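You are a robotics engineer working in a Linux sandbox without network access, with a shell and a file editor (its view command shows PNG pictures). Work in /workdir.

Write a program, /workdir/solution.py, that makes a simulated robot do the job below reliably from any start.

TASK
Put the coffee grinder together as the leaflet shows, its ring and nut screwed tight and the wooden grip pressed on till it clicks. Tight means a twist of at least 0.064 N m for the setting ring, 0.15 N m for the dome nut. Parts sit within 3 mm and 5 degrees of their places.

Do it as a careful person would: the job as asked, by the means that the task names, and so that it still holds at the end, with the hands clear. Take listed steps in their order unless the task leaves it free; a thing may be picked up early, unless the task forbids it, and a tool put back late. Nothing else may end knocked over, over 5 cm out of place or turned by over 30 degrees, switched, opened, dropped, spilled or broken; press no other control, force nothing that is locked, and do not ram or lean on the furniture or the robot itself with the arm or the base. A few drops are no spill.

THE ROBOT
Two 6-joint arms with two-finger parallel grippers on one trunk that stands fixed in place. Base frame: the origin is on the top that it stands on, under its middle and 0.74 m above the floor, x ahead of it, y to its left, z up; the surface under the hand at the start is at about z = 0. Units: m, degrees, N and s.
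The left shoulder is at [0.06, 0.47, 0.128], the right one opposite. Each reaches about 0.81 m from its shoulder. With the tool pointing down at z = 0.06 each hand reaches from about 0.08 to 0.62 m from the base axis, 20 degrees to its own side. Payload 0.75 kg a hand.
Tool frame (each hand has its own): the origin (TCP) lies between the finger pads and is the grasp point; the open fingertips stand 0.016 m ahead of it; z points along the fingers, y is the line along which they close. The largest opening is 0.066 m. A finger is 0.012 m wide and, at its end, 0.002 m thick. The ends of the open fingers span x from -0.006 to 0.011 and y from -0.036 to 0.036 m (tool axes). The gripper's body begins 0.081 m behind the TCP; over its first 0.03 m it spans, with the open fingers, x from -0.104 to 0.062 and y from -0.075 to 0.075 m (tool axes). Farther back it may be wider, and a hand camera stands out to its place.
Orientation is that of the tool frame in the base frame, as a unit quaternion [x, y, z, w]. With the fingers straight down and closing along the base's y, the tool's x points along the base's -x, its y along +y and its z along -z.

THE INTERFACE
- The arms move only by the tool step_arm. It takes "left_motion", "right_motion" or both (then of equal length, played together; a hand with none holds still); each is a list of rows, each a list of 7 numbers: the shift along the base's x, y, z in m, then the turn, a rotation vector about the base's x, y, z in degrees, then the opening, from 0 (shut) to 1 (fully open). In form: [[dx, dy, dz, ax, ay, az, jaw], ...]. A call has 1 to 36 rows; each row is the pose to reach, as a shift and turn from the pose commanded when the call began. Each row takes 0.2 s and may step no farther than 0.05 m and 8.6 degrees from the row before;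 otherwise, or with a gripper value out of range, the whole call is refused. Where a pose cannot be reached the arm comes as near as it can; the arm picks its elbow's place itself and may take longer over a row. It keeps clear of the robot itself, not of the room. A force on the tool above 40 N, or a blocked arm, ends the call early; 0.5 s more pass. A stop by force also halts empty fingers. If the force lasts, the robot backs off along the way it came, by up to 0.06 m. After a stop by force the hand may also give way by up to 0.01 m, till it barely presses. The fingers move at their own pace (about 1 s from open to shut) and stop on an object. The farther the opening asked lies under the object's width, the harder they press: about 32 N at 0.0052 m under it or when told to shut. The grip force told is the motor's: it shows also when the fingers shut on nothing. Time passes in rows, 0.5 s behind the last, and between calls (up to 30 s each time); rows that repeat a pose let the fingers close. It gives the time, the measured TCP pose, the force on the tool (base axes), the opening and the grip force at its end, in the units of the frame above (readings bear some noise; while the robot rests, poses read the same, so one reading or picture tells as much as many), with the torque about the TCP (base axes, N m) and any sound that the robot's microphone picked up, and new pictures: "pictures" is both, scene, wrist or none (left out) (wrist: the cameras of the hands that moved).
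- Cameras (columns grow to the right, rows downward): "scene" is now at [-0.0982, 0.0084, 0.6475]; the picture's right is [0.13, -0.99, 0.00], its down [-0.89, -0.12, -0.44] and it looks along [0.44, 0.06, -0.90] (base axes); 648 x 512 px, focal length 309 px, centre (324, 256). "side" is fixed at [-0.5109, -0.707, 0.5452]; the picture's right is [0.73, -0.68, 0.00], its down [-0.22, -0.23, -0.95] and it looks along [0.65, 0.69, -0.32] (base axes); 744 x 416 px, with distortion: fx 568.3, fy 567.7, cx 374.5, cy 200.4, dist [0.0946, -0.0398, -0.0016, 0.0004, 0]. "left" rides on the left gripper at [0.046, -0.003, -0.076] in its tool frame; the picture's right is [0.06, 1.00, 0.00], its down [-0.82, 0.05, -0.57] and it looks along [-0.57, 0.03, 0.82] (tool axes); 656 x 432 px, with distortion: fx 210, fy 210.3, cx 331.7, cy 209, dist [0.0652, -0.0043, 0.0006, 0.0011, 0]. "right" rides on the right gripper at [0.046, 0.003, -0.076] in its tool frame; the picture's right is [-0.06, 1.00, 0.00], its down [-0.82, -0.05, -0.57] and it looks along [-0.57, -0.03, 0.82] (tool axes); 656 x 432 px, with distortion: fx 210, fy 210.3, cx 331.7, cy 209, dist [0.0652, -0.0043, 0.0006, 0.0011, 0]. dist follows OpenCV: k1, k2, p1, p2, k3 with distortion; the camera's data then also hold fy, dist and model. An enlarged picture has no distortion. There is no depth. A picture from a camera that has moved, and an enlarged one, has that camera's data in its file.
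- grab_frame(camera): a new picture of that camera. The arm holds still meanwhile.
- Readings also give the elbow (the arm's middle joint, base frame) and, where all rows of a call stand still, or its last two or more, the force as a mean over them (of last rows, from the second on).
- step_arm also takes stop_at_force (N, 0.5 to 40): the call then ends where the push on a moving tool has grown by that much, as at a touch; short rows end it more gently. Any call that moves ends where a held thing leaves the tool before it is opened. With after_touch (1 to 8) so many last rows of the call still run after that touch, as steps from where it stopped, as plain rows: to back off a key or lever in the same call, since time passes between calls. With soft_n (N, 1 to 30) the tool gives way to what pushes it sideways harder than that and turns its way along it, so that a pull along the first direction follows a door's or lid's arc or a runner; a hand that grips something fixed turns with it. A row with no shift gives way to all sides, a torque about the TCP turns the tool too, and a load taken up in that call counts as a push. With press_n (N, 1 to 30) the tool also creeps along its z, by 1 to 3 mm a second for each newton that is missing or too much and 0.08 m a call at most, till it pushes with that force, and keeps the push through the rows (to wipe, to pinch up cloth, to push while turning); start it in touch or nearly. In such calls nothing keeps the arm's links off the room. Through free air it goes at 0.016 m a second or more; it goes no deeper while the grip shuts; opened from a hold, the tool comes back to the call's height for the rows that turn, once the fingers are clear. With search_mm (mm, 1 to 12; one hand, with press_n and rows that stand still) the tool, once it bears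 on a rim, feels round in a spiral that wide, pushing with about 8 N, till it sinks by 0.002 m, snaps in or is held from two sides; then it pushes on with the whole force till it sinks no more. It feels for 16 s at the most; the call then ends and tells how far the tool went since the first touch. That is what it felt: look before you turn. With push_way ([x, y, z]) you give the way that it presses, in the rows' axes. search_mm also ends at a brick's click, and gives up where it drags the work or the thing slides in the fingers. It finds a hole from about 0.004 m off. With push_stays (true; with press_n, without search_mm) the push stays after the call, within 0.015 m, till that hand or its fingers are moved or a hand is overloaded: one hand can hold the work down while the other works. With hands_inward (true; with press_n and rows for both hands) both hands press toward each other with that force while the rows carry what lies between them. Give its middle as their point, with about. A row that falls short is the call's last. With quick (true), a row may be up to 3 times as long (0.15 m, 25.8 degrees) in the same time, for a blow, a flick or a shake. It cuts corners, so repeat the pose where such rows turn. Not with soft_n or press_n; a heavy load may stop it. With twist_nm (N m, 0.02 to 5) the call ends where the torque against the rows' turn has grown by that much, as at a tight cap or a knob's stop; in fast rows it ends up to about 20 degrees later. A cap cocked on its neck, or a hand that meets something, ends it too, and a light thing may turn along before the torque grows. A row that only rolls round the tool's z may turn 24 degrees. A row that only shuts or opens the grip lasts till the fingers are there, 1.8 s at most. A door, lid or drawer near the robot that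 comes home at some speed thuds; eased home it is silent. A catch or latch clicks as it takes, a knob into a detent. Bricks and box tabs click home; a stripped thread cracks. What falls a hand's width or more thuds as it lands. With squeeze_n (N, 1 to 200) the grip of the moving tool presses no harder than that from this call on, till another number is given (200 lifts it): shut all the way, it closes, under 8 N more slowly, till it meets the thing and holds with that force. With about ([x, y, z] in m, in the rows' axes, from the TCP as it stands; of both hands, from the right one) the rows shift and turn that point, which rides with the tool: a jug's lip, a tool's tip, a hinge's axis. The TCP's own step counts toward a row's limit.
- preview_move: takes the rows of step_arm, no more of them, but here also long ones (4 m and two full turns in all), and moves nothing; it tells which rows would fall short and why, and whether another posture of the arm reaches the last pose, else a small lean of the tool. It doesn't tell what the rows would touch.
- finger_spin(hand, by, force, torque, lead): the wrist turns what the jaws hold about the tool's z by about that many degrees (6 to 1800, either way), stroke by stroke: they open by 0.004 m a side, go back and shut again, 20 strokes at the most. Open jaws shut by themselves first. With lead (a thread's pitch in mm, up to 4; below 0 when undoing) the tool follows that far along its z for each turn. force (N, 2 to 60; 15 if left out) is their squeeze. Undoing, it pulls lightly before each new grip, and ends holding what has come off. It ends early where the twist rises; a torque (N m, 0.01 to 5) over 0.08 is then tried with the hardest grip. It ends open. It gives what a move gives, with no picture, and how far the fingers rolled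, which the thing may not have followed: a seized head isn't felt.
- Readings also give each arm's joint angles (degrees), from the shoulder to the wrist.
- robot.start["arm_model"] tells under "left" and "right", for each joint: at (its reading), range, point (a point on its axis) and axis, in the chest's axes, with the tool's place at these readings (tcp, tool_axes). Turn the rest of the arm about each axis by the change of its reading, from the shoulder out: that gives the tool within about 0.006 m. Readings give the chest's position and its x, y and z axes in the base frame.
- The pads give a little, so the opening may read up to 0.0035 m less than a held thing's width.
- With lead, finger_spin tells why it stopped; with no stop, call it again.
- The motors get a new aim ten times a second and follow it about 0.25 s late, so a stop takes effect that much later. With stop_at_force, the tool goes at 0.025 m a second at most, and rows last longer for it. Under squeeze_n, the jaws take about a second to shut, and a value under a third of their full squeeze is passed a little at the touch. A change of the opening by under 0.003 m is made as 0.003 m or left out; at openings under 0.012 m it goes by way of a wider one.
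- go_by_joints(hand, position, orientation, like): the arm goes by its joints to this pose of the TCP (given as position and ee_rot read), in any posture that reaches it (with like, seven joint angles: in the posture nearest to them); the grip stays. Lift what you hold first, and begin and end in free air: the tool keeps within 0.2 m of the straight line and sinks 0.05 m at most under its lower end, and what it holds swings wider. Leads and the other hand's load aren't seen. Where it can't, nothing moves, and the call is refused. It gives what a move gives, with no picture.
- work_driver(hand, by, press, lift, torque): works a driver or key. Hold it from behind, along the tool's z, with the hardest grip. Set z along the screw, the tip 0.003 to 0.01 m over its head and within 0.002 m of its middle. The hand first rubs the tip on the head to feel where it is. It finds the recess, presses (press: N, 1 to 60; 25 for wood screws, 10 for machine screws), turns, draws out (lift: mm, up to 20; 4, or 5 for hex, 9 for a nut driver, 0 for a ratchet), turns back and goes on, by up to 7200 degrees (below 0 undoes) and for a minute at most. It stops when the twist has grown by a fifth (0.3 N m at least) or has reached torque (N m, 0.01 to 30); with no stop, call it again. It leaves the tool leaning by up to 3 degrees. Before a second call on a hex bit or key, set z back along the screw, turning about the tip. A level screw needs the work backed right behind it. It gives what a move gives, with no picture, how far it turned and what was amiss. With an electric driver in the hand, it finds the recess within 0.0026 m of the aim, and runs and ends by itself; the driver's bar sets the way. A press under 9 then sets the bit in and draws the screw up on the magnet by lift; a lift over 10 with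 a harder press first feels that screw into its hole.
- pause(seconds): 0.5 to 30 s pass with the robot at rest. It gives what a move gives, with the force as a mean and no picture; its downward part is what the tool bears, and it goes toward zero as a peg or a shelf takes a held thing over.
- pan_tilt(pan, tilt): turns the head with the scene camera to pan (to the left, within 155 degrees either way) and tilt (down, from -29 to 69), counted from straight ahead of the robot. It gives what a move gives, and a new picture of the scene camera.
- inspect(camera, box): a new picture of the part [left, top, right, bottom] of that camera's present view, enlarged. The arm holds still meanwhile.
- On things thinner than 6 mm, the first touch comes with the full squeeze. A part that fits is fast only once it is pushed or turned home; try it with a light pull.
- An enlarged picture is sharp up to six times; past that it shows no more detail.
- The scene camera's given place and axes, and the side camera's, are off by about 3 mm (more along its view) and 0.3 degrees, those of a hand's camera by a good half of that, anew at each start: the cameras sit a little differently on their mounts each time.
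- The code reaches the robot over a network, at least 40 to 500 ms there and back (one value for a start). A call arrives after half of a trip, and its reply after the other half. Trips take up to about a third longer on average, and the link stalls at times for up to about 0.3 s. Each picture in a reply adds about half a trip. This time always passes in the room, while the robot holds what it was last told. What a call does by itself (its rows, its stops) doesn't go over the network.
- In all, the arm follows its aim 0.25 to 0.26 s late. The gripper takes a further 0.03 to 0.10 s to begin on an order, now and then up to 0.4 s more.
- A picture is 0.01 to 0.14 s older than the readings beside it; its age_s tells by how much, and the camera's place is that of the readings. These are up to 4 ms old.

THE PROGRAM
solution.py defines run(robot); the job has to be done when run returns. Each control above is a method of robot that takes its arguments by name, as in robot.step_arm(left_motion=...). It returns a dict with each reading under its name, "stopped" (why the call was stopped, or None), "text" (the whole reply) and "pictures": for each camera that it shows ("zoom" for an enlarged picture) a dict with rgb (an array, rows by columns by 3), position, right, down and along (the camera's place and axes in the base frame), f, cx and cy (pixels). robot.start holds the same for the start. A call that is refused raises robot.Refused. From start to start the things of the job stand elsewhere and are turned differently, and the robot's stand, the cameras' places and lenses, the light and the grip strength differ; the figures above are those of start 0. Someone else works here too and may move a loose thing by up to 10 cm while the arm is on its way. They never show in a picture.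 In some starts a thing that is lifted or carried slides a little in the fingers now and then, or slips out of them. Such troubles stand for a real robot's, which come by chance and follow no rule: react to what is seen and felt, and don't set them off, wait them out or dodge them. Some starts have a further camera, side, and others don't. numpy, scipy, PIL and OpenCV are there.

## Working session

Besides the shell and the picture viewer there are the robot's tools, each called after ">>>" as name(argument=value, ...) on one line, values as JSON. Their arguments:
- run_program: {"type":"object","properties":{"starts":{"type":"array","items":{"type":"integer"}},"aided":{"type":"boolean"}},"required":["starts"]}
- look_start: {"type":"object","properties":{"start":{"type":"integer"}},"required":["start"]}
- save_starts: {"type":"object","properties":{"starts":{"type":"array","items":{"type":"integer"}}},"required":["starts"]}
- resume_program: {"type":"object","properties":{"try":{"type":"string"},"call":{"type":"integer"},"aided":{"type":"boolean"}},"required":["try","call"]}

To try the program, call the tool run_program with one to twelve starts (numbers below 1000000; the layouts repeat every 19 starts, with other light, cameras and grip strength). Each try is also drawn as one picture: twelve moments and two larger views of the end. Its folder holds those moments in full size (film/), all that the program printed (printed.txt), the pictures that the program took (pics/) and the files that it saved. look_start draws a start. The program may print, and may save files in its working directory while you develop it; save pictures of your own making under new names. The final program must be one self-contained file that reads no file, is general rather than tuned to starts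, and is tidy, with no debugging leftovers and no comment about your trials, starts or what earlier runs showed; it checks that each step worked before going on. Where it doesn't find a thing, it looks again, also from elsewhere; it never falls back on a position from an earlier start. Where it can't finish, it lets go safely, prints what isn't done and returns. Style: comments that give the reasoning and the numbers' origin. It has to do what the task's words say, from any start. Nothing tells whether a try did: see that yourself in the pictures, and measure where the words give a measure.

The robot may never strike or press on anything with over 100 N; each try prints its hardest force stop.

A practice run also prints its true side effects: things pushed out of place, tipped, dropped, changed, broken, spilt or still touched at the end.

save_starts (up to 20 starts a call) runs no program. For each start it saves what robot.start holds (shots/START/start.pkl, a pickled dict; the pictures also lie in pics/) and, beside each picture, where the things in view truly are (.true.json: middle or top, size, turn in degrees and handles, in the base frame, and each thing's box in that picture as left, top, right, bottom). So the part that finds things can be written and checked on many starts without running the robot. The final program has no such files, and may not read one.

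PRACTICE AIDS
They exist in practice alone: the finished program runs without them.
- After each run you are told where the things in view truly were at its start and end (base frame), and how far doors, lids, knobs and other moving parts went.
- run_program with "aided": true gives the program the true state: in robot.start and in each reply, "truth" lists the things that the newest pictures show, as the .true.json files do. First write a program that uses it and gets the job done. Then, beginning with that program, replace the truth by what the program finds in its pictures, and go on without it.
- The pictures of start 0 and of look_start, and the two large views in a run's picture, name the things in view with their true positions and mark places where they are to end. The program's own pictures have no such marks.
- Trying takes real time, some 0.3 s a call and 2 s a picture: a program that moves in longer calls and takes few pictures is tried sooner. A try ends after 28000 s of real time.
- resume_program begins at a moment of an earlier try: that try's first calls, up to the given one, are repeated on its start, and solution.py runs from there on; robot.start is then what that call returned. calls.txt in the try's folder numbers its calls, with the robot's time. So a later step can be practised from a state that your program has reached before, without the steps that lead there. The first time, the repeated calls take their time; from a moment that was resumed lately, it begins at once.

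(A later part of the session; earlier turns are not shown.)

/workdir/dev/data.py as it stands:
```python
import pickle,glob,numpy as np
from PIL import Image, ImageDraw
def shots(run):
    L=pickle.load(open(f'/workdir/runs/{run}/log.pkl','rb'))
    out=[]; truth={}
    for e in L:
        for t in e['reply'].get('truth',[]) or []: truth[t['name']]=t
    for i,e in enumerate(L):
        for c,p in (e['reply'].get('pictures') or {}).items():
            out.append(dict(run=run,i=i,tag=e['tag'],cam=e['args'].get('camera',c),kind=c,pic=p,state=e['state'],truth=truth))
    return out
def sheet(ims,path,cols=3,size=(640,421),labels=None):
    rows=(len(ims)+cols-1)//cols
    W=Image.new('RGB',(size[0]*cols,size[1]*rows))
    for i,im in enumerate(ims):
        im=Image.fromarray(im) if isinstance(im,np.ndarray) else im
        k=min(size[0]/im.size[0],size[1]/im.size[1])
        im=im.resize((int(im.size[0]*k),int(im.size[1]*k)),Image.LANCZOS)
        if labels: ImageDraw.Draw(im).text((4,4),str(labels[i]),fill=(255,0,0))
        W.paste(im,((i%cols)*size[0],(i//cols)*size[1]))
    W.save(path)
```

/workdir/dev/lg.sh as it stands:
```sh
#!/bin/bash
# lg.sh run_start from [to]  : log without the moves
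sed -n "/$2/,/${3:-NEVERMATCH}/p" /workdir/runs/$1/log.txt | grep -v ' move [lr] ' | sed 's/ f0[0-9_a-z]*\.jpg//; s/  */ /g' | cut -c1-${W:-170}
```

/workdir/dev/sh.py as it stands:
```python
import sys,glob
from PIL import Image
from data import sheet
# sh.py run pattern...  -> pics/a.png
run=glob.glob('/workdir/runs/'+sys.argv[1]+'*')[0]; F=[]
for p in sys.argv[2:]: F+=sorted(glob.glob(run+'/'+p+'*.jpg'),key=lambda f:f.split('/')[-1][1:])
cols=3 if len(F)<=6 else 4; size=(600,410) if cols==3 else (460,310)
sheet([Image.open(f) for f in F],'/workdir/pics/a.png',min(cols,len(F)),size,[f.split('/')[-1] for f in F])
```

```bash
cd /workdir/dev; W=150 ./lg.sh 024_start16 '===== ring burr' 'free_hands' | head -40;  sed -n '/===== ring burr/,/lowered/p' ../runs/024_start16/log.txt | tail -12 | cut -c1-150; python3 sh.py 024_start16 'f00[7-9]' 
```

```text
[89|166] ===== ring burr in
[89|166] -- put_on ring burr
[89|166] -- close_on left hand ring burr
[89|166] grasp lean -15 facing -45
[91|171] fit left ring burr 0.81 chi 0 sd 0.9 d [-0.3 -0.2 0.1] [-0. -0. 0.1]
[93|173] fit left ring burr 0.78 chi 1 sd 0.3 d [-0.1 -0.3 -0.1] [-0. 0. 0.]
[96|178] ring burr: believed [143.6 230.9 -0. ] yaw 44.8 lean 0.1 | true(96) [143. 231. 0.] yaw 45.0 tilt 0 top 0.024
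[98|180] fit left ring burr 0.81 chi 0 sd 1.4 d [ 0.1 -0.4 -0.2] [ 0.2 0.1 -0.1]
[100|185] fit left ring burr 0.77 chi 3 sd 1.1 d [ 0. -0.8 2. ] [ 0.6 -0.1 0.2]
[101|185] fit left grinder body 0.93 chi 1 sd 0.4 d [ 0.3 -0.1 0.2] [-0. -0.1 0. ]
[105|192] -- lower left hand
[108|197] lowered to 14.4
[109|197] fit left ring burr 0.78 chi 0 sd 1.1 d [ 0.1 0.5 -0.1] [-1.1 0.2 0. ]
[111|199] fit left ring burr 0.79 chi 0 sd 1.1 d [0. 0.1 0.1] [-0.2 0.1 0. ]
[112|199] fit left grinder body 0.97 chi 1 sd 0.6 d [ 0.1 -0.2 -0.2] [ 0.1 -0. -0.1]
[117|207] -- lower left hand
[119|211] lowered to 14.8
[120|211] fit left ring burr 0.76 chi 0 sd 1.1 d [0.1 0.2 0.1] [-1.4 0.1 0. ]
[122|213] fit left ring burr 0.80 chi 0 sd 1.1 d [0.1 0.2 0.1] [-0.6 0.3 -0.1]
[123|213] fit left grinder body 0.98 chi 1 sd 0.6 d [-0.2 0.1 0.1] [ 0.1 -0. 0. ]
[128|221] -- lower left hand
[131|226] lowered to 14.2
[132|226] fit left ring burr 0.78 chi 1 sd 1.1 d [ 0. 1.1 -0.3] [-2.6 0.2 -0.2]
[134|228] fit left ring burr 0.79 chi 1 sd 1.1 d [0.1 0.7 0.3] [-2.2 0.3 -0.3]
[135|228] fit left grinder body 0.96 chi 1 sd 0.6 d [ 0.2 -0.2 -0.2] [ 0. -0. -0.]
[140|236] -- lower left hand
[143|241] lowered to 13.0
[144|241] fit left ring burr 0.82 chi 1 sd 1.1 d [ 0.1 1. -1. ] [-0.8 0.5 -0.6]
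[146|244] fit left ring burr 0.82 chi 0 sd 1.1 d [0. 0.1 0. ] [-0.2 0.3 -0.6]
[147|244] fit left grinder body 0.97 chi 0 sd 0.6 d [0. 0. 0.1] [ 0. -0. -0.]
[152|252] -- lower left hand
[155|257] lowered to 13.8
[156|257] fit left ring burr 0.82 chi 0 sd 1.1 d [ 0.2 0.2 -0.3] [-0.5 0.6 -0.6]
[158|259] fit left ring burr 0.81 chi 0 sd 1.1 d [ 0.1 -0. -0. ] [-0. 0.3 -0.4]
[159|259] fit left grinder body 0.97 chi 0 sd 0.6 d [0.1 0.2 0.2] [ 0. -0. -0.]
[164|267] -- lower left hand
[167|272] lowered to 14.3
[168|272] fit left ring burr 0.81 chi 0 sd 1.1 d [ 0.1 0.2 -0.1] [-0.6 0.3 -0.4]
[170|276] TROUBLE the ring burr does not go down onto its seat
[170|276] -- free_hands
[99|185]   move l n=15 at [229.7 -57.4 131.3] miss [-0.4  0.5 -1.9] [ 0.4 -0.1 -0.1] F [-0.8, 0.4, -1.8] w 45.2
[100|185]   fit left ring burr 0.77 chi 3 sd 1.1 d [ 0.  -0.8  2. ] [ 0.6 -0.1  0.2] f0100_5_l_burr.jpg
[101|185]   fit left grinder body 0.93 chi 1 sd 0.4 d [ 0.3 -0.1  0.2] [-0.  -0.1  0. ] f0101_6_l_body.jpg
[102|188]   move l n=2 at [214.6 -69.6 122.7] miss [ 0.5 -0.3 -4.7] [ 0.4 -0.   0.2] F [3.3, -7.7, 0.7] w 45.2
[103|189]   move l n=1 at [212.9 -67.4 110.9] miss [-1.1  1.9 -3.5] [0.3 0.2 0. ] F [0.9, -1.0, -1.8] w 45.2
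[104|191]   move l n=1 at [213.9 -69.7 115.9] miss [-0.2 -0.3  1.5] [-0.2  0.  -0.2] F [1.7, -4.1, 0.3] w 45.2
[105|192]   move l n=1 at [213.7 -69.3 115.3] miss [-0.4  0.1  0.9] [0.1 0.1 0.1] F [-0.8, 1.2, -2.3] w 45.2
[105|192] -- lower left hand
[106|194]   move l n=2 at [214.4 -70.2 111.1] miss [ 0.2 -0.7  1.8] [-0.3  0.   0.2] F [0.9, -5.3, 1.4] w 45.2
[107|195]   move l n=2 at [214.7 -69.7 111.5] miss [ 0.6 -0.1  6.4] [-0.7  0.1  0.1] F [-3.6, 9.4, -3.3] w 44.8
[108|197]   move l n=2 at [214.9 -70.5 110.7] miss [ 0.8 -0.9  8.7] [-0.9  0.2  0.2] F [2.0, -1.2, 6.5] w 45.2
[108|197]    lowered to 14.4
```

```bash
cd /workdir/dev; python3 sh.py 024_start16 f0098 f0101 f0109 f0112 f0120 f0123; W=150 ./lg.sh 024_start4 '===== ring burr' 'free_hands' | head -60; W=150 ./lg.sh 024_start14 '===== ring burr' 'checkpoint'
```

```text
[80|139] ===== ring burr in
[80|139] -- put_on ring burr
[80|139] -- close_on left hand ring burr
[80|139] grasp lean 0 facing -13
[83|146] fit left ring burr 0.74 chi 1 sd 0.8 d [ 0.5 0.5 -0.2] [-0. -0.1 0.1]
[85|148] fit left ring burr 0.73 chi 1 sd 0.3 d [ 0.1 -0. -0.2] [-0. -0. 0.]
[89|154] ring burr: believed [234.2 466.4 0.2] yaw 166.8 lean 0.1 | true(89) [235. 466. 0.] yaw 167.0 tilt 0 top 0.024
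[91|156] fit left ring burr 0.75 chi 0 sd 1.4 d [ 0.1 0.3 -0.2] [-0.1 0.1 0.1]
[93|161] fit left ring burr 0.80 chi 0 sd 1.1 d [ 0. -0.1 -0. ] [ 0.1 -0. 0.1]
[94|161] fit left grinder body 0.82 chi 2 sd 0.4 d [-0.2 -0.2 0.2] [-0. 0.1 0.1]
[97|166] -- lower left hand
[102|174] lowered to -0.1
[103|174] fit left ring burr 0.80 chi 0 sd 1.1 d [ 0.1 -0.1 -0.5] [0.7 0.3 0.2]
[103|174] ring burr: believed [332.7 130.1 75.1] yaw 159.4 lean 0.1 | true(103) [333. 130. 75.] yaw 160.0 tilt 0 top 0.099
[106|177] fit left ring burr 0.78 chi 1 sd 0.7 d [-0. 0.6 0. ] [ 0.1 0.1 -0. ]
[106|177] ring burr: believed [332.8 130. 75.2] yaw 159.5 lean 0.1 | true(106) [333. 130. 75.] yaw 160.0 tilt 0 top 0.099
[106|177] checkpoint 04 real 214
[106|177] ===== shaft in
[106|177] -- put_on burr shaft
[106|177] -- close_on right hand burr shaft
[106|177] grasp lean 45 facing 65
[111|190] fit right burr shaft 0.70 chi 6 sd 1.5 d [2.3 1. 2.2] [ 0.1 0.5 -0.1]
[113|192] fit right burr shaft 0.70 chi 0 sd 0.6 d [-0. 0.2 -0.2] [-0. -0. -0.]
[116|197] burr shaft: believed [ 366.2 -238.9 8.2] yaw -115.0 lean 0.1 | true(116) [ 366. -240. 8.] yaw -115.0 tilt 0 top 0.142
[118|199] fit right burr shaft 0.61 chi 1 sd 4.4 d [ 0. 1.2 -1.1] [ 0.5 -0.1 0. ]
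[120|203] fit right burr shaft 0.60 chi 1 sd 3.1 d [-0.1 0.2 4.2] [-2.4 0.1 -0.1]
[121|203] fit right grinder body 0.99 chi 6 sd 1.7 d [ 4.4 0.4 -0. ] [-0.1 0.3 0.1]
[124|208] -- lower right hand
[127|213] lowered to 22.7
[128|213] fit right burr shaft 0.57 chi 0 sd 3.1 d [ 0.3 -0.1 -0.1] [-0.1 -0.1 0.2]
[130|214] fit right burr shaft 0.53 chi 1 sd 3.1 d [-0.1 -1.1 -0.9] [ 0.1 0.3 -0.1]
[131|214] fit right grinder body 0.99 chi 0 sd 0.6 d [0.1 0. 0. ] [ 0. -0. 0.]
[132|214] fit right ring burr 0.79 chi 0 sd 0.4 d [-0.1 0.2 0. ] [-0. 0.2 -0.1]
[137|222] -- lower right hand
[140|226] lowered to 21.7
[141|226] fit right burr shaft 0.56 chi 1 sd 3.1 d [-0.4 0.8 1.5] [-1. 0.4 -0.2]
[143|228] fit right burr shaft 0.58 chi 0 sd 3.1 d [-0.3 0.4 0.4] [-0.4 0.1 -0.2]
[144|228] fit right grinder body 0.98 chi 0 sd 0.6 d [-0.1 0.1 0.1] [ 0. -0.1 -0. ]
[145|228] fit right ring burr 0.82 chi 0 sd 0.4 d [-0.1 0.1 -0.1] [ 0. 0. -0.1]
[149|234] -- lower right hand
[152|239] lowered to 22.1
[153|239] fit right burr shaft 0.56 chi 0 sd 3.1 d [-0.6 -0.1 0.2] [-0.3 0.3 -0.4]
[155|241] fit right burr shaft 0.57 chi 0 sd 3.1 d [ 0.1 -0. 0.2] [-0.1 -0. 0.1]
[156|241] fit right grinder body 0.97 chi 0 sd 0.6 d [ 0.1 -0. -0. ] [ 0. -0. -0.]
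[157|241] fit right ring burr 0.83 chi 0 sd 0.3 d [ 0.1 0. -0.1] [-0. 0.1 -0.1]
[160|246] -- lower right hand
[163|250] lowered to 21.6
[164|250] fit right burr shaft 0.58 chi 0 sd 3.1 d [-0.6 -0.2 -1.5] [ 0.6 0.1 -0.3]
[166|252] fit right burr shaft 0.58 chi 0 sd 3.1 d [-0. 0.3 0.7] [-0.4 -0.1 0. ]
[167|252] fit right grinder body 0.99 chi 0 sd 0.6 d [-0. 0. 0.2] [ 0. -0. -0.]
[168|252] fit right ring burr 0.77 chi 6 sd 0.3 d [ 0.8 -0.1 -0.3] [ 0. -0. -0.]
[171|257] -- lower right hand
[174|261] lowered to 22.4
[175|261] fit right burr shaft 0.56 chi 0 sd 3.1 d [ 0.8 -0. 0.3] [-0.1 -0.2 0.5]
[177|263] fit right burr shaft 0.56 chi 0 sd 3.1 d [0. 0.3 1.3] [-0.7 0. -0. ]
[178|263] fit right grinder body 0.96 chi 0 sd 0.6 d [-0.3 0. -0. ] [-0. 0. -0.]
[179|263] fit right ring burr 0.79 chi 2 sd 0.3 d [ 0.2 -0.2 -0.4] [-0. 0. -0.]
[183|269] -- lower right hand
[186|274] lowered to 21.9
[187|274] fit right burr shaft 0.57 chi 0 sd 3.1 d [ 0.4 -0.3 -1.8] [ 0.8 -0.1 0.2]
[184|303] ===== ring burr in
[184|303] -- put_on ring burr
[184|303] -- close_on left hand ring burr
[184|303] grasp lean 0 facing -58
[186|309] fit left ring burr 0.80 chi 2 sd 0.7 d [0.8 0.4 0. ] [ 0. -0.1 0.2]
[188|311] fit left ring burr 0.79 chi 1 sd 0.3 d [-0.2 -0. -0.3] [-0. -0. 0.1]
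[191|316] ring burr: believed [236.2 239.9 0.2] yaw 136.8 lean 0.0 | true(191) [236. 240. 0.] yaw 137.0 tilt 0 top 0.024
[193|318] fit left ring burr 0.76 chi 0 sd 1.4 d [ 0.1 -0.1 -0.2] [0. 0. 0.4]
[195|322] fit left ring burr 0.82 chi 3 sd 1.1 d [-0. -1.6 1.8] [ 1.1 -0.1 0.1]
[196|322] fit left grinder body 0.82 chi 2 sd 0.4 d [ 0.4 -0.2 -0.1] [-0. -0. -0.]
[199|328] -- lower left hand
[204|337] lowered to -0.5
[205|337] fit left ring burr 0.82 chi 0 sd 1.1 d [ 0. 0.1 -0.8] [ 0.3 -0.1 0.1]
[205|337] ring burr: believed [212.8 85.7 75.1] yaw 119.2 lean 0.2 | true(205) [213. 86. 75.] yaw 120.0 tilt 0 top 0.099
[208|341] fit left ring burr 0.79 chi 1 sd 0.7 d [0.4 0.6 0.1] [ 0. -0.2 0.2]
[208|341] ring burr: believed [212.5 86.4 75.1] yaw 118.9 lean 0.0 | true(208) [213. 87. 75.] yaw 120.0 tilt 0 top 0.099
[208|341] checkpoint 04 real 474
```

View /workdir/pics/a.png

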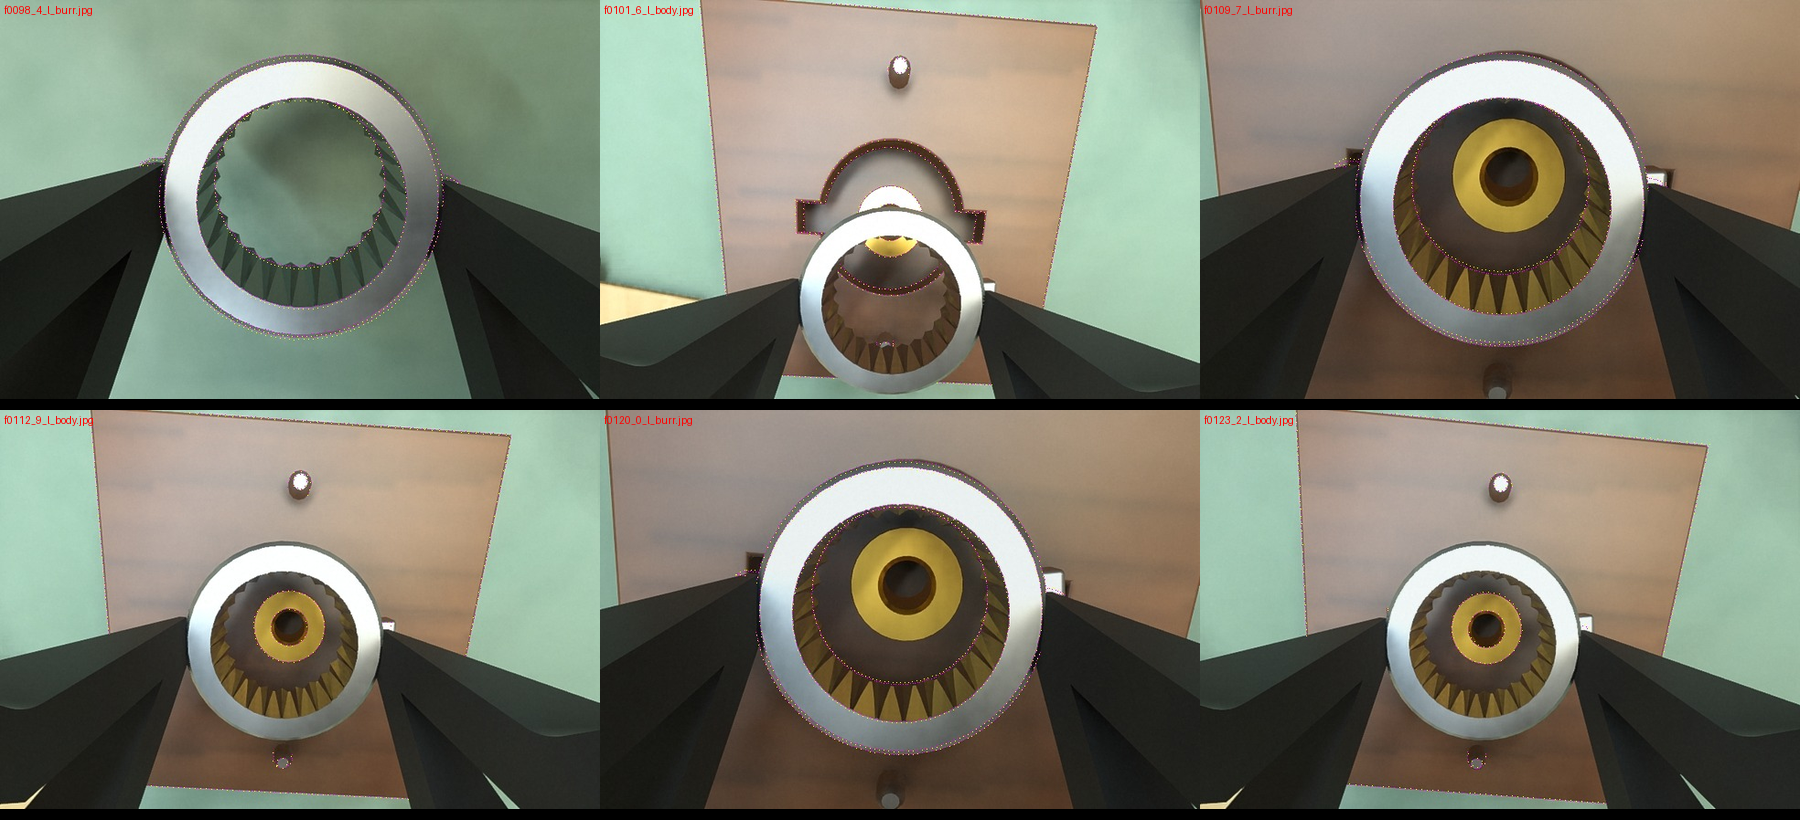

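```bash
cd /workdir/dev; wc -l src/*; cat src/10_geo* src/20_vis*
```

```text
   99 src/10_geo.py
  275 src/20_vis.py
  133 src/30_parts.py
   74 src/40_belief.py
  289 src/50_arm.py
  233 src/60_cell.py
  219 src/70_hands.py
  122 src/78_room.py
  314 src/80_steps.py
   75 src/90_run.py
 1833 total
import contextlib
import copy
import functools
import itertools

import numpy as np
import cv2
from scipy.spatial.transform import Rotation

rad, deg, norm = np.radians, np.degrees, np.linalg.norm
MM = 0.001
UP = np.array([0.0, 0.0, 1.0])


# ---------------------------------------------------------------------------------------------
# Poses, as 4 x 4 matrices
# ---------------------------------------------------------------------------------------------

def rot(vector):
    return cv2.Rodrigues(np.asarray(vector, float))[0]


def rotvec(matrix):
    sine = np.array([matrix[2, 1] - matrix[1, 2], matrix[0, 2] - matrix[2, 0], matrix[1, 0] - matrix[0, 1]]) / 2
    if np.trace(matrix[:3, :3]) > 2.999:  # the filter asks for very many tiny turns
        return sine
    return Rotation.from_matrix(matrix[:3, :3]).as_rotvec()


def pose(position=(0, 0, 0), axes=None):
    out = np.eye(4)
    out[:3, 3] = position
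    if axes is not None:
        out[:3, :3] = axes
    return out


def rx(angle):
    c, s = np.cos(angle), np.sin(angle)
    return np.array([[1, 0, 0], [0, c, -s], [0, s, c]])


def ry(angle):
    c, s = np.cos(angle), np.sin(angle)
    return np.array([[c, 0, s], [0, 1, 0], [-s, 0, c]])


def rz(angle):
    c, s = np.cos(angle), np.sin(angle)
    return np.array([[c, -s, 0], [s, c, 0], [0, 0, 1]])


def inv(frame):
    return pose(-frame[:3, :3].T @ frame[:3, 3], frame[:3, :3].T)


def apply(frame, points):
    return np.asarray(points, float) @ frame[:3, :3].T + frame[:3, 3]


def shifted(frame, shift):
    return pose(frame[:3, 3] + shift, frame[:3, :3])


def nudged(frame, step, about=None):
    """The frame after a shift step[:3] and a turn step[3:] about a point (its origin if none is given)."""
    about = frame[:3, 3] if about is None else about
    turn = rot(step[3:])
    return pose(turn @ (frame[:3, 3] - about) + about + step[:3], turn @ frame[:3, :3])


def gap(start, end):
    """The step that takes one frame to another, in the form that nudged() takes."""
    return np.r_[end[:3, 3] - start[:3, 3], rotvec(end[:3, :3] @ start[:3, :3].T)]


def wrap(angle, period=2 * np.pi):
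    return (angle + period / 2) % period - period / 2


def unit(vector):
    return np.asarray(vector, float) / (norm(vector, axis=-1, keepdims=True) + 1e-12)


def bearing(vector):
    return np.arctan2(vector[1], vector[0])


def yaw_of(frame):
    return bearing(frame[:3, 0])


def lean_of(frame):
    return np.arccos(np.clip(frame[2, 2], -1, 1))


def turn_between(a, b):
    """The shortest rotation that takes the direction a to the direction b."""
    return rot(unit(np.cross(a, b)) * np.arctan2(norm(np.cross(a, b)), np.dot(a, b)))
# ---------------------------------------------------------------------------------------------
# Shapes. Each solid is a stack of closed contours (mm) with equally many corners.
# ---------------------------------------------------------------------------------------------

def circle(radius, z, n=40):
    # The corners stand a little proud, so that the polygon's mean radius is the true one.
    angle = np.arange(n) * 2 * np.pi / n
    radius = radius * (1 + (np.pi / n) ** 2 / 3)
    return np.column_stack([radius * np.cos(angle), radius * np.sin(angle), np.full(n, z)])


def lathe(profile, at=(0, 0, 0), n=40, axes=np.eye(3)):
    """A turned solid; the profile of (radius, z) runs outward, up and back in."""
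    return np.array([circle(r, z, n) for r, z in profile]) @ axes.T + at


def level(outline, z):
    return np.column_stack([outline, np.full(len(outline), z)])


def slab(x0, x1, y0, y1, z0, z1, bevel=0.0):
    def outline(inset):
        return np.array([(x0 + inset, y0 + inset), (x1 - inset, y0 + inset), (x1 - inset, y1 - inset), (x0 + inset, y1 - inset)])
    middle = np.tile([(x0 + x1) / 2, (y0 + y1) / 2], (4, 1))
    sides = [(0, z0), (0, z1 - bevel), (bevel, z1)] if bevel else [(0, z0), (0, z1)]
    return np.array([level(middle, z0)] + [level(outline(i), z) for i, z in sides] + [level(middle, z1)])


def onto_square(outline, half):
    """For each corner of an outline the point of a square on the same ray from the middle."""
    return outline * half / np.abs(outline).max(axis=1, keepdims=True)


class Shape:
    """A mesh that knows which of its edges show in a picture."""

    def __init__(self, *solids):
        corners, quads, edges, sides, self.solid_of = [], [], [], [], []
        v0 = f0 = 0
        for k, solid in enumerate(solids):
            m, n = solid.shape[:2]
            v = v0 + np.arange(m * n).reshape(m, n)
            f = f0 + np.arange((m - 1) * n).reshape(m - 1, n)
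            w = np.roll(v, -1, axis=1)
            corners.append(solid.reshape(-1, 3) * MM)
            quads.append(np.stack([v[:-1], w[:-1], w[1:], v[1:]], -1).reshape(-1, 4))
            around = np.r_[f[-1:], f, f[:1]] if np.allclose(solid[0], solid[-1]) else np.r_[f[:1], f, f[-1:]]
            edges += [np.stack([v[:-1], v[1:]], -1).reshape(-1, 2), np.stack([v[:-1], w[:-1]], -1).reshape(-1, 2)]
            sides += [np.stack([f, np.roll(f, 1, axis=1)], -1).reshape(-1, 2), np.stack([around[:-2], around[1:-1]], -1).reshape(-1, 2)]
            v0, f0 = v0 + m * n, f0 + (m - 1) * n
        self.corners, quads = np.concatenate(corners), np.concatenate(quads)
        edges, sides = np.concatenate(edges), np.concatenate(sides)
        q = self.corners[quads]
        across = np.cross(q[:, 2] - q[:, 0], q[:, 3] - q[:, 1])
        self.normals = unit(across * 1e6)
        self.offsets = np.sum(self.normals * q.mean(axis=1), axis=1)
        keep = (norm(np.diff(self.corners[edges], axis=1)[:, 0], axis=1) > 1e-6) & (norm(across, axis=1)[sides] > 1e-12).all(axis=1)
        bend = np.sum(self.normals[sides[:, 0]] * self.normals[sides[:, 1]], axis=1)
        keep &= bend < 0.9999
        self.edges, self.sides, self.sharp = edges[keep], sides[keep], bend[keep] < np.cos(rad(38))
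        triangles = np.r_[quads[:, [0, 1, 2]], quads[:, [0, 2, 3]]]
        t = self.corners[triangles]
        self.triangles = triangles[norm(np.cross(t[:, 1] - t[:, 0], t[:, 2] - t[:, 0]), axis=1) > 1e-12]
        low, high = self.corners.min(axis=0), self.corners.max(axis=0)
        self.middle, self.size = (low + high) / 2, high - low
        self.reach = norm(self.corners - self.middle, axis=1).max()

    def outline(self, eye, spacing):
        """Points on the creases and silhouettes that face the eye, and the edges' directions."""
        front = (self.normals @ eye > self.offsets)[self.sides]
        rim = front[:, 0] != front[:, 1]
        use = np.flatnonzero(rim | (front[:, 0] & self.sharp))
        a, b = self.corners[self.edges[use, 0]], self.corners[self.edges[use, 1]]
        length = norm(b - a, axis=1) * norm(np.cross(unit(b - a), unit(a - eye)), axis=1)
        end = np.cumsum(length)
        at = np.arange(spacing / 2, end[-1], spacing)
        k = np.searchsorted(end, at)
        share = 1 - (end[k] - at) / length[k]
        self.picked = use[k], share
        outward = unit(self.normals[self.sides[use[k]]].sum(axis=1))
        return a[k] + share[:, None] * (b - a)[k], unit(b - a)[k], outward, rim[use[k]]

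    def hides(self, eye, points):
        """Which points lie behind the shape, seen from the eye (all in the shape's frame)."""
        hidden = np.zeros(len(points), bool)
        rays, to_middle = points - eye, self.middle - eye
        near = np.flatnonzero(norm(np.cross(unit(rays), to_middle), axis=1) < self.reach)
        if not len(near):
            return hidden
        a, b, c = (self.corners - eye)[self.triangles].transpose(1, 0, 2)
        planes = np.array([np.cross(a, b), np.cross(b, c), np.cross(c, a)])
        volume = np.sum(planes[0] * c, axis=1)
        planes = (planes[:, volume < 0] / volume[volume < 0, None]).astype(np.float32)
        for chunk in np.array_split(near, 1 + len(near) // 200):
            # The ray as a mix of the corners' rays: no weight below zero means that it passes
            # through the triangle, and a sum above one that it ends behind it.
            u, v, w = rays[chunk].astype(np.float32) @ planes.transpose(0, 2, 1)
            hidden[chunk] = ((np.minimum(np.minimum(u, v), w) >= 0) & (u + v + w > 1.0005)).any(axis=1)
        return hidden


class Picture:
    """A picture without distortion, its lens, and the camera's pose as the robot gives it."""

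    def __init__(self, data):
        self.rgb = np.ascontiguousarray(data['rgb'])
        self.f = np.array([data['f'], data.get('fy', data['f'])], float)
        self.centre = np.array([data['cx'], data['cy']], float) - PIXEL_ORIGIN
        if 'dist' in data:
            lens = np.array([[self.f[0], 0, self.centre[0]], [0, self.f[1], self.centre[1]], [0, 0, 1]])
            self.rgb = cv2.undistort(self.rgb, lens, np.array(data['dist'], float))
        axes = np.column_stack([data['right'], data['down'], data['along']])
        self.pose = pose(data['position'], Rotation.from_matrix(axes).as_matrix())
        self.size = np.array(self.rgb.shape[1::-1])
        self._slopes, self._shrunk, self._maps = {}, {}, None

    def pixels(self, points):
        """Where points given in the camera's frame show."""
        return points[..., :2] / np.maximum(points[..., 2:], 1e-4) * self.f + self.centre

    def inside(self, pixels, margin=0):
        return ((pixels >= margin) & (pixels <= self.size - 1 - margin)).all(axis=-1)

    def slopes(self, blur):
        """The colours' change per pixel along x and y. The root lifts dark edges to match bright ones."""
        if blur not in self._slopes:
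            tone = cv2.GaussianBlur(np.sqrt(self.rgb.astype(np.float32) + 12), (0, 0), blur)
            self._slopes[blur] = [cv2.Scharr(tone, cv2.CV_32F, *axis) * (blur / 32) for axis in ((1, 0), (0, 1))]
        return self._slopes[blur]

    def edge_strength(self, pixels, normals, blur):
        """How sharply the colour changes across given lines at given pixels, less any change along them."""
        grid = pixels.astype(np.float32)
        gx, gy = (cv2.remap(g, grid[..., 0], grid[..., 1], cv2.INTER_LINEAR) for g in self.slopes(blur))
        nx, ny = normals[:, None, :1].astype(np.float32), normals[:, None, 1:].astype(np.float32)
        return np.maximum(norm(gx * nx + gy * ny, axis=-1) - 1.5 * norm(gy * nx - gx * ny, axis=-1), 0)

    def shrunk(self, by):
        if by not in self._shrunk:
            small = self._shrunk[by] = copy.copy(self)
            small.size, small.f, small.centre = self.size // by, self.f / by, (self.centre + 0.5) / by - 0.5
            small.rgb = cv2.resize(self.rgb[:small.size[1] * by, :small.size[0] * by], tuple(small.size), interpolation=cv2.INTER_AREA)
            small._slopes, small._shrunk, small._maps = {}, {}, None
        return self._shrunk[by]

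    def edge_maps(self):
        """For eight directions, where an edge runs that way, spread by a pixel. The mean of the
        surroundings is taken off, so that print and wood grain don't fit everything."""
        if self._maps is None:
            gx, gy = self.slopes(0.8)
            xx, xy, yy = (np.sum(a * b, axis=2) for a, b in ((gx, gx), (gx, gy), (gy, gy)))
            self._maps = []
            for angle in np.arange(8) * np.pi / 8:
                c, s = np.cos(angle), np.sin(angle)
                across = np.maximum(c * c * xx + 2 * c * s * xy + s * s * yy, 0)
                strength = np.maximum(np.sqrt(across) - 1.3 * np.sqrt(np.maximum(xx + yy - across, 0)), 0)
                clear = strength / (strength + 2 * EDGE_FLOOR)
                clear = cv2.GaussianBlur(cv2.dilate(clear, np.ones((3, 3))), (0, 0), 0.6) + clear
                self._maps.append((clear - 0.7 * cv2.blur(clear, (15, 15))).astype(np.float32))
            self._maps = np.array(self._maps)
        return self._maps


PIXEL_ORIGIN = 0.5


class Outline:
    """The points of a shape's edges that a camera can see. All poses are in the camera's frame."""

    def __init__(self, picture, shape, frame, others=(), step=4.0, most=500):
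        self.picture = picture
        eye = inv(frame)[:3, 3]
        spacing = step * norm(shape.middle - eye) / picture.f[0]
        points, along, outward, rim = shape.outline(eye, spacing)
        self.picked = shape.picked
        seen = apply(frame, points)
        keep = np.flatnonzero(picture.inside(picture.pixels(seen), 3) & (seen[:, 2] > 0.01))
        keep = keep[::1 + len(keep) // (2 * most)]
        lifted = points + 0.12 * MM * outward
        keep = keep[~shape.hides(eye, lifted[keep])]
        self.whole = len(keep)
        for other, other_frame in others:
            back = inv(other_frame)
            keep = keep[~other.hides(back[:3, 3], apply(back @ frame, lifted[keep]))]
        self.keep = keep
        self.points, self.along, self.rim = points[keep], along[keep], rim[keep]

    def project(self, frame):
        """The points in the camera's frame, their pixels and the edges' normals in the picture."""
        seen = apply(frame, self.points)
        pixels = self.picture.pixels(seen)
        tangent = unit(self.picture.pixels(seen + 1e-4 * self.along @ frame[:3, :3].T) - pixels)
        return seen, pixels, tangent[:, ::-1] * [-1, 1]

    def match(self, frame, radius, blur):
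        """For each point the likeliest edge across it: how far off it lies, its weight, and how
        that distance changes as the point moves."""
        seen, pixels, normals = self.project(frame)
        offsets = np.linspace(-radius, radius, 2 * int(np.ceil(radius / max(0.5, blur / 2))) + 1)
        strength = self.picture.edge_strength(pixels[:, None] + offsets[:, None] * normals[:, None], normals, blur)
        before, here, after = strength[:, :-2], strength[:, 1:-1], strength[:, 2:]
        clear = here ** 2 / (here ** 2 + EDGE_FLOOR ** 2)
        merit = ((here > before) & (here >= after)) * clear * here ** 0.3 * np.exp(-2.5 * (offsets[1:-1] / radius) ** 2)
        rows, best = np.arange(len(pixels)), merit.argmax(axis=1)
        b, h, a = before[rows, best], here[rows, best], after[rows, best]
        distance = offsets[best + 1] + (offsets[1] - offsets[0]) * np.clip((a - b) / (2 * (2 * h - a - b) + 1e-9), -0.5, 0.5)
        weight = clear[rows, best] * (merit[rows, best] > 0)
        flat = normals * self.picture.f / seen[:, 2:]
        gain = np.column_stack([flat, -np.sum(flat * seen[:, :2], axis=1) / seen[:, 2]])
        return seen, distance, weight, gain


EDGE_FLOOR = 0.12
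SHAPE_ERROR = 0.2 * MM


def spread(shift, turn, axes=np.eye(3)):
    """A pose's covariance from its standard deviations (mm, degrees) along the given axes."""
    both = np.kron(np.eye(2), axes[:3, :3])
    return both @ np.diag(np.r_[np.ones(3) * shift * MM, np.ones(3) * rad(turn)] ** 2) @ both.T


def search(picture, shape, frames, radius, others=(), count=3):
    """Slides the outlines of the shape at the given poses over the picture, by up to the radius (m).
    Gives the best places as (score, pose)."""
    found = []
    for frame in frames:
        middle = apply(frame, shape.middle)
        scale = picture.f[0] / middle[2]
        small = picture.shrunk(int(max(1, min(scale * shape.reach / 22, scale * 1.5 * MM))))
        outline = Outline(small, shape, frame, others, step=1.5, most=120)
        if len(outline.points) < 12:
            continue
        _, pixels, normals = outline.project(frame)
        r = int(radius * small.f[0] / middle[2]) + 1
        maps = np.pad(small.edge_maps(), ((0, 0), (r, r), (r, r)))
        bins = np.round(np.arctan2(normals[:, 1], normals[:, 0]) / (np.pi / 8)).astype(int) % 8
        score = np.zeros((2 * r + 1, 2 * r + 1), np.float32)
        for k, (u, v) in zip(bins, np.round(pixels).astype(int)):
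            score += maps[k, v:v + 2 * r + 1, u:u + 2 * r + 1]
        rows, columns = np.nonzero(score == cv2.dilate(score, np.ones((5, 5))))
        for k in np.argsort(-score[rows, columns])[:count]:
            ray = middle / middle[2] + np.r_[(columns[k] - r, rows[k] - r) / small.f, 0]
            found.append((score[rows[k], columns[k]] / len(bins), shifted(frame, unit(ray) * norm(middle) - middle)))
    return sorted(found, key=lambda item: -item[0])[:count]


def refine(pictures, shape, frame, expected, doubt, others=(), slack=2 * MM):
    """Draws the shape's outline onto the edges in pictures taken from one place, from as far as the
    slack (m), while the expected pose pulls on it as its covariance says.
    Gives the pose, the share of the outline that lies on an edge, and what the pictures add to the
    inverse covariance."""
    prior = np.linalg.inv(doubt)
    scales = [p.f[0] / apply(frame, shape.middle)[2] for p in pictures]
    while True:
        last = slack * max(scales) <= 2.5
        outlines = [Outline(p, shape, frame, others) for p in pictures]
        outlines = [(o, max(slack * scale, 2.5)) for o, scale in zip(outlines, scales) if len(o.points) > 8]
        if not outlines:
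            return frame, 0.0, np.zeros((6, 6))
        for _ in range(3):
            told, pull, on_edge = np.zeros((6, 6)), np.zeros(6), []
            for outline, radius in outlines:
                seen, distance, weight, gain = outline.match(frame, radius, 0.8 if radius < 5 else 1.5 if radius < 12 else 3.0)
                slope = np.hstack([gain, np.cross(seen - frame[:3, 3], gain)])
                on_edge.append(weight * (np.abs(distance) < 1.5))
                # Neighbouring points err together, so a whole outline counts as some 40 readings.
                noise = (0.25 * radius) ** 2 + (SHAPE_ERROR * max(scales)) ** 2
                weight = weight / (1 + (distance / (0.3 * radius)) ** 2) / noise * min(1, 40 / len(weight))
                told += slope.T @ (weight[:, None] * slope)
                pull += slope.T @ (weight * distance)
            frame = nudged(frame, np.linalg.solve(told + prior, pull + prior @ gap(frame, expected)))
        if last:
            return frame, np.concatenate(on_edge).mean(), told
        slack /= 2
```

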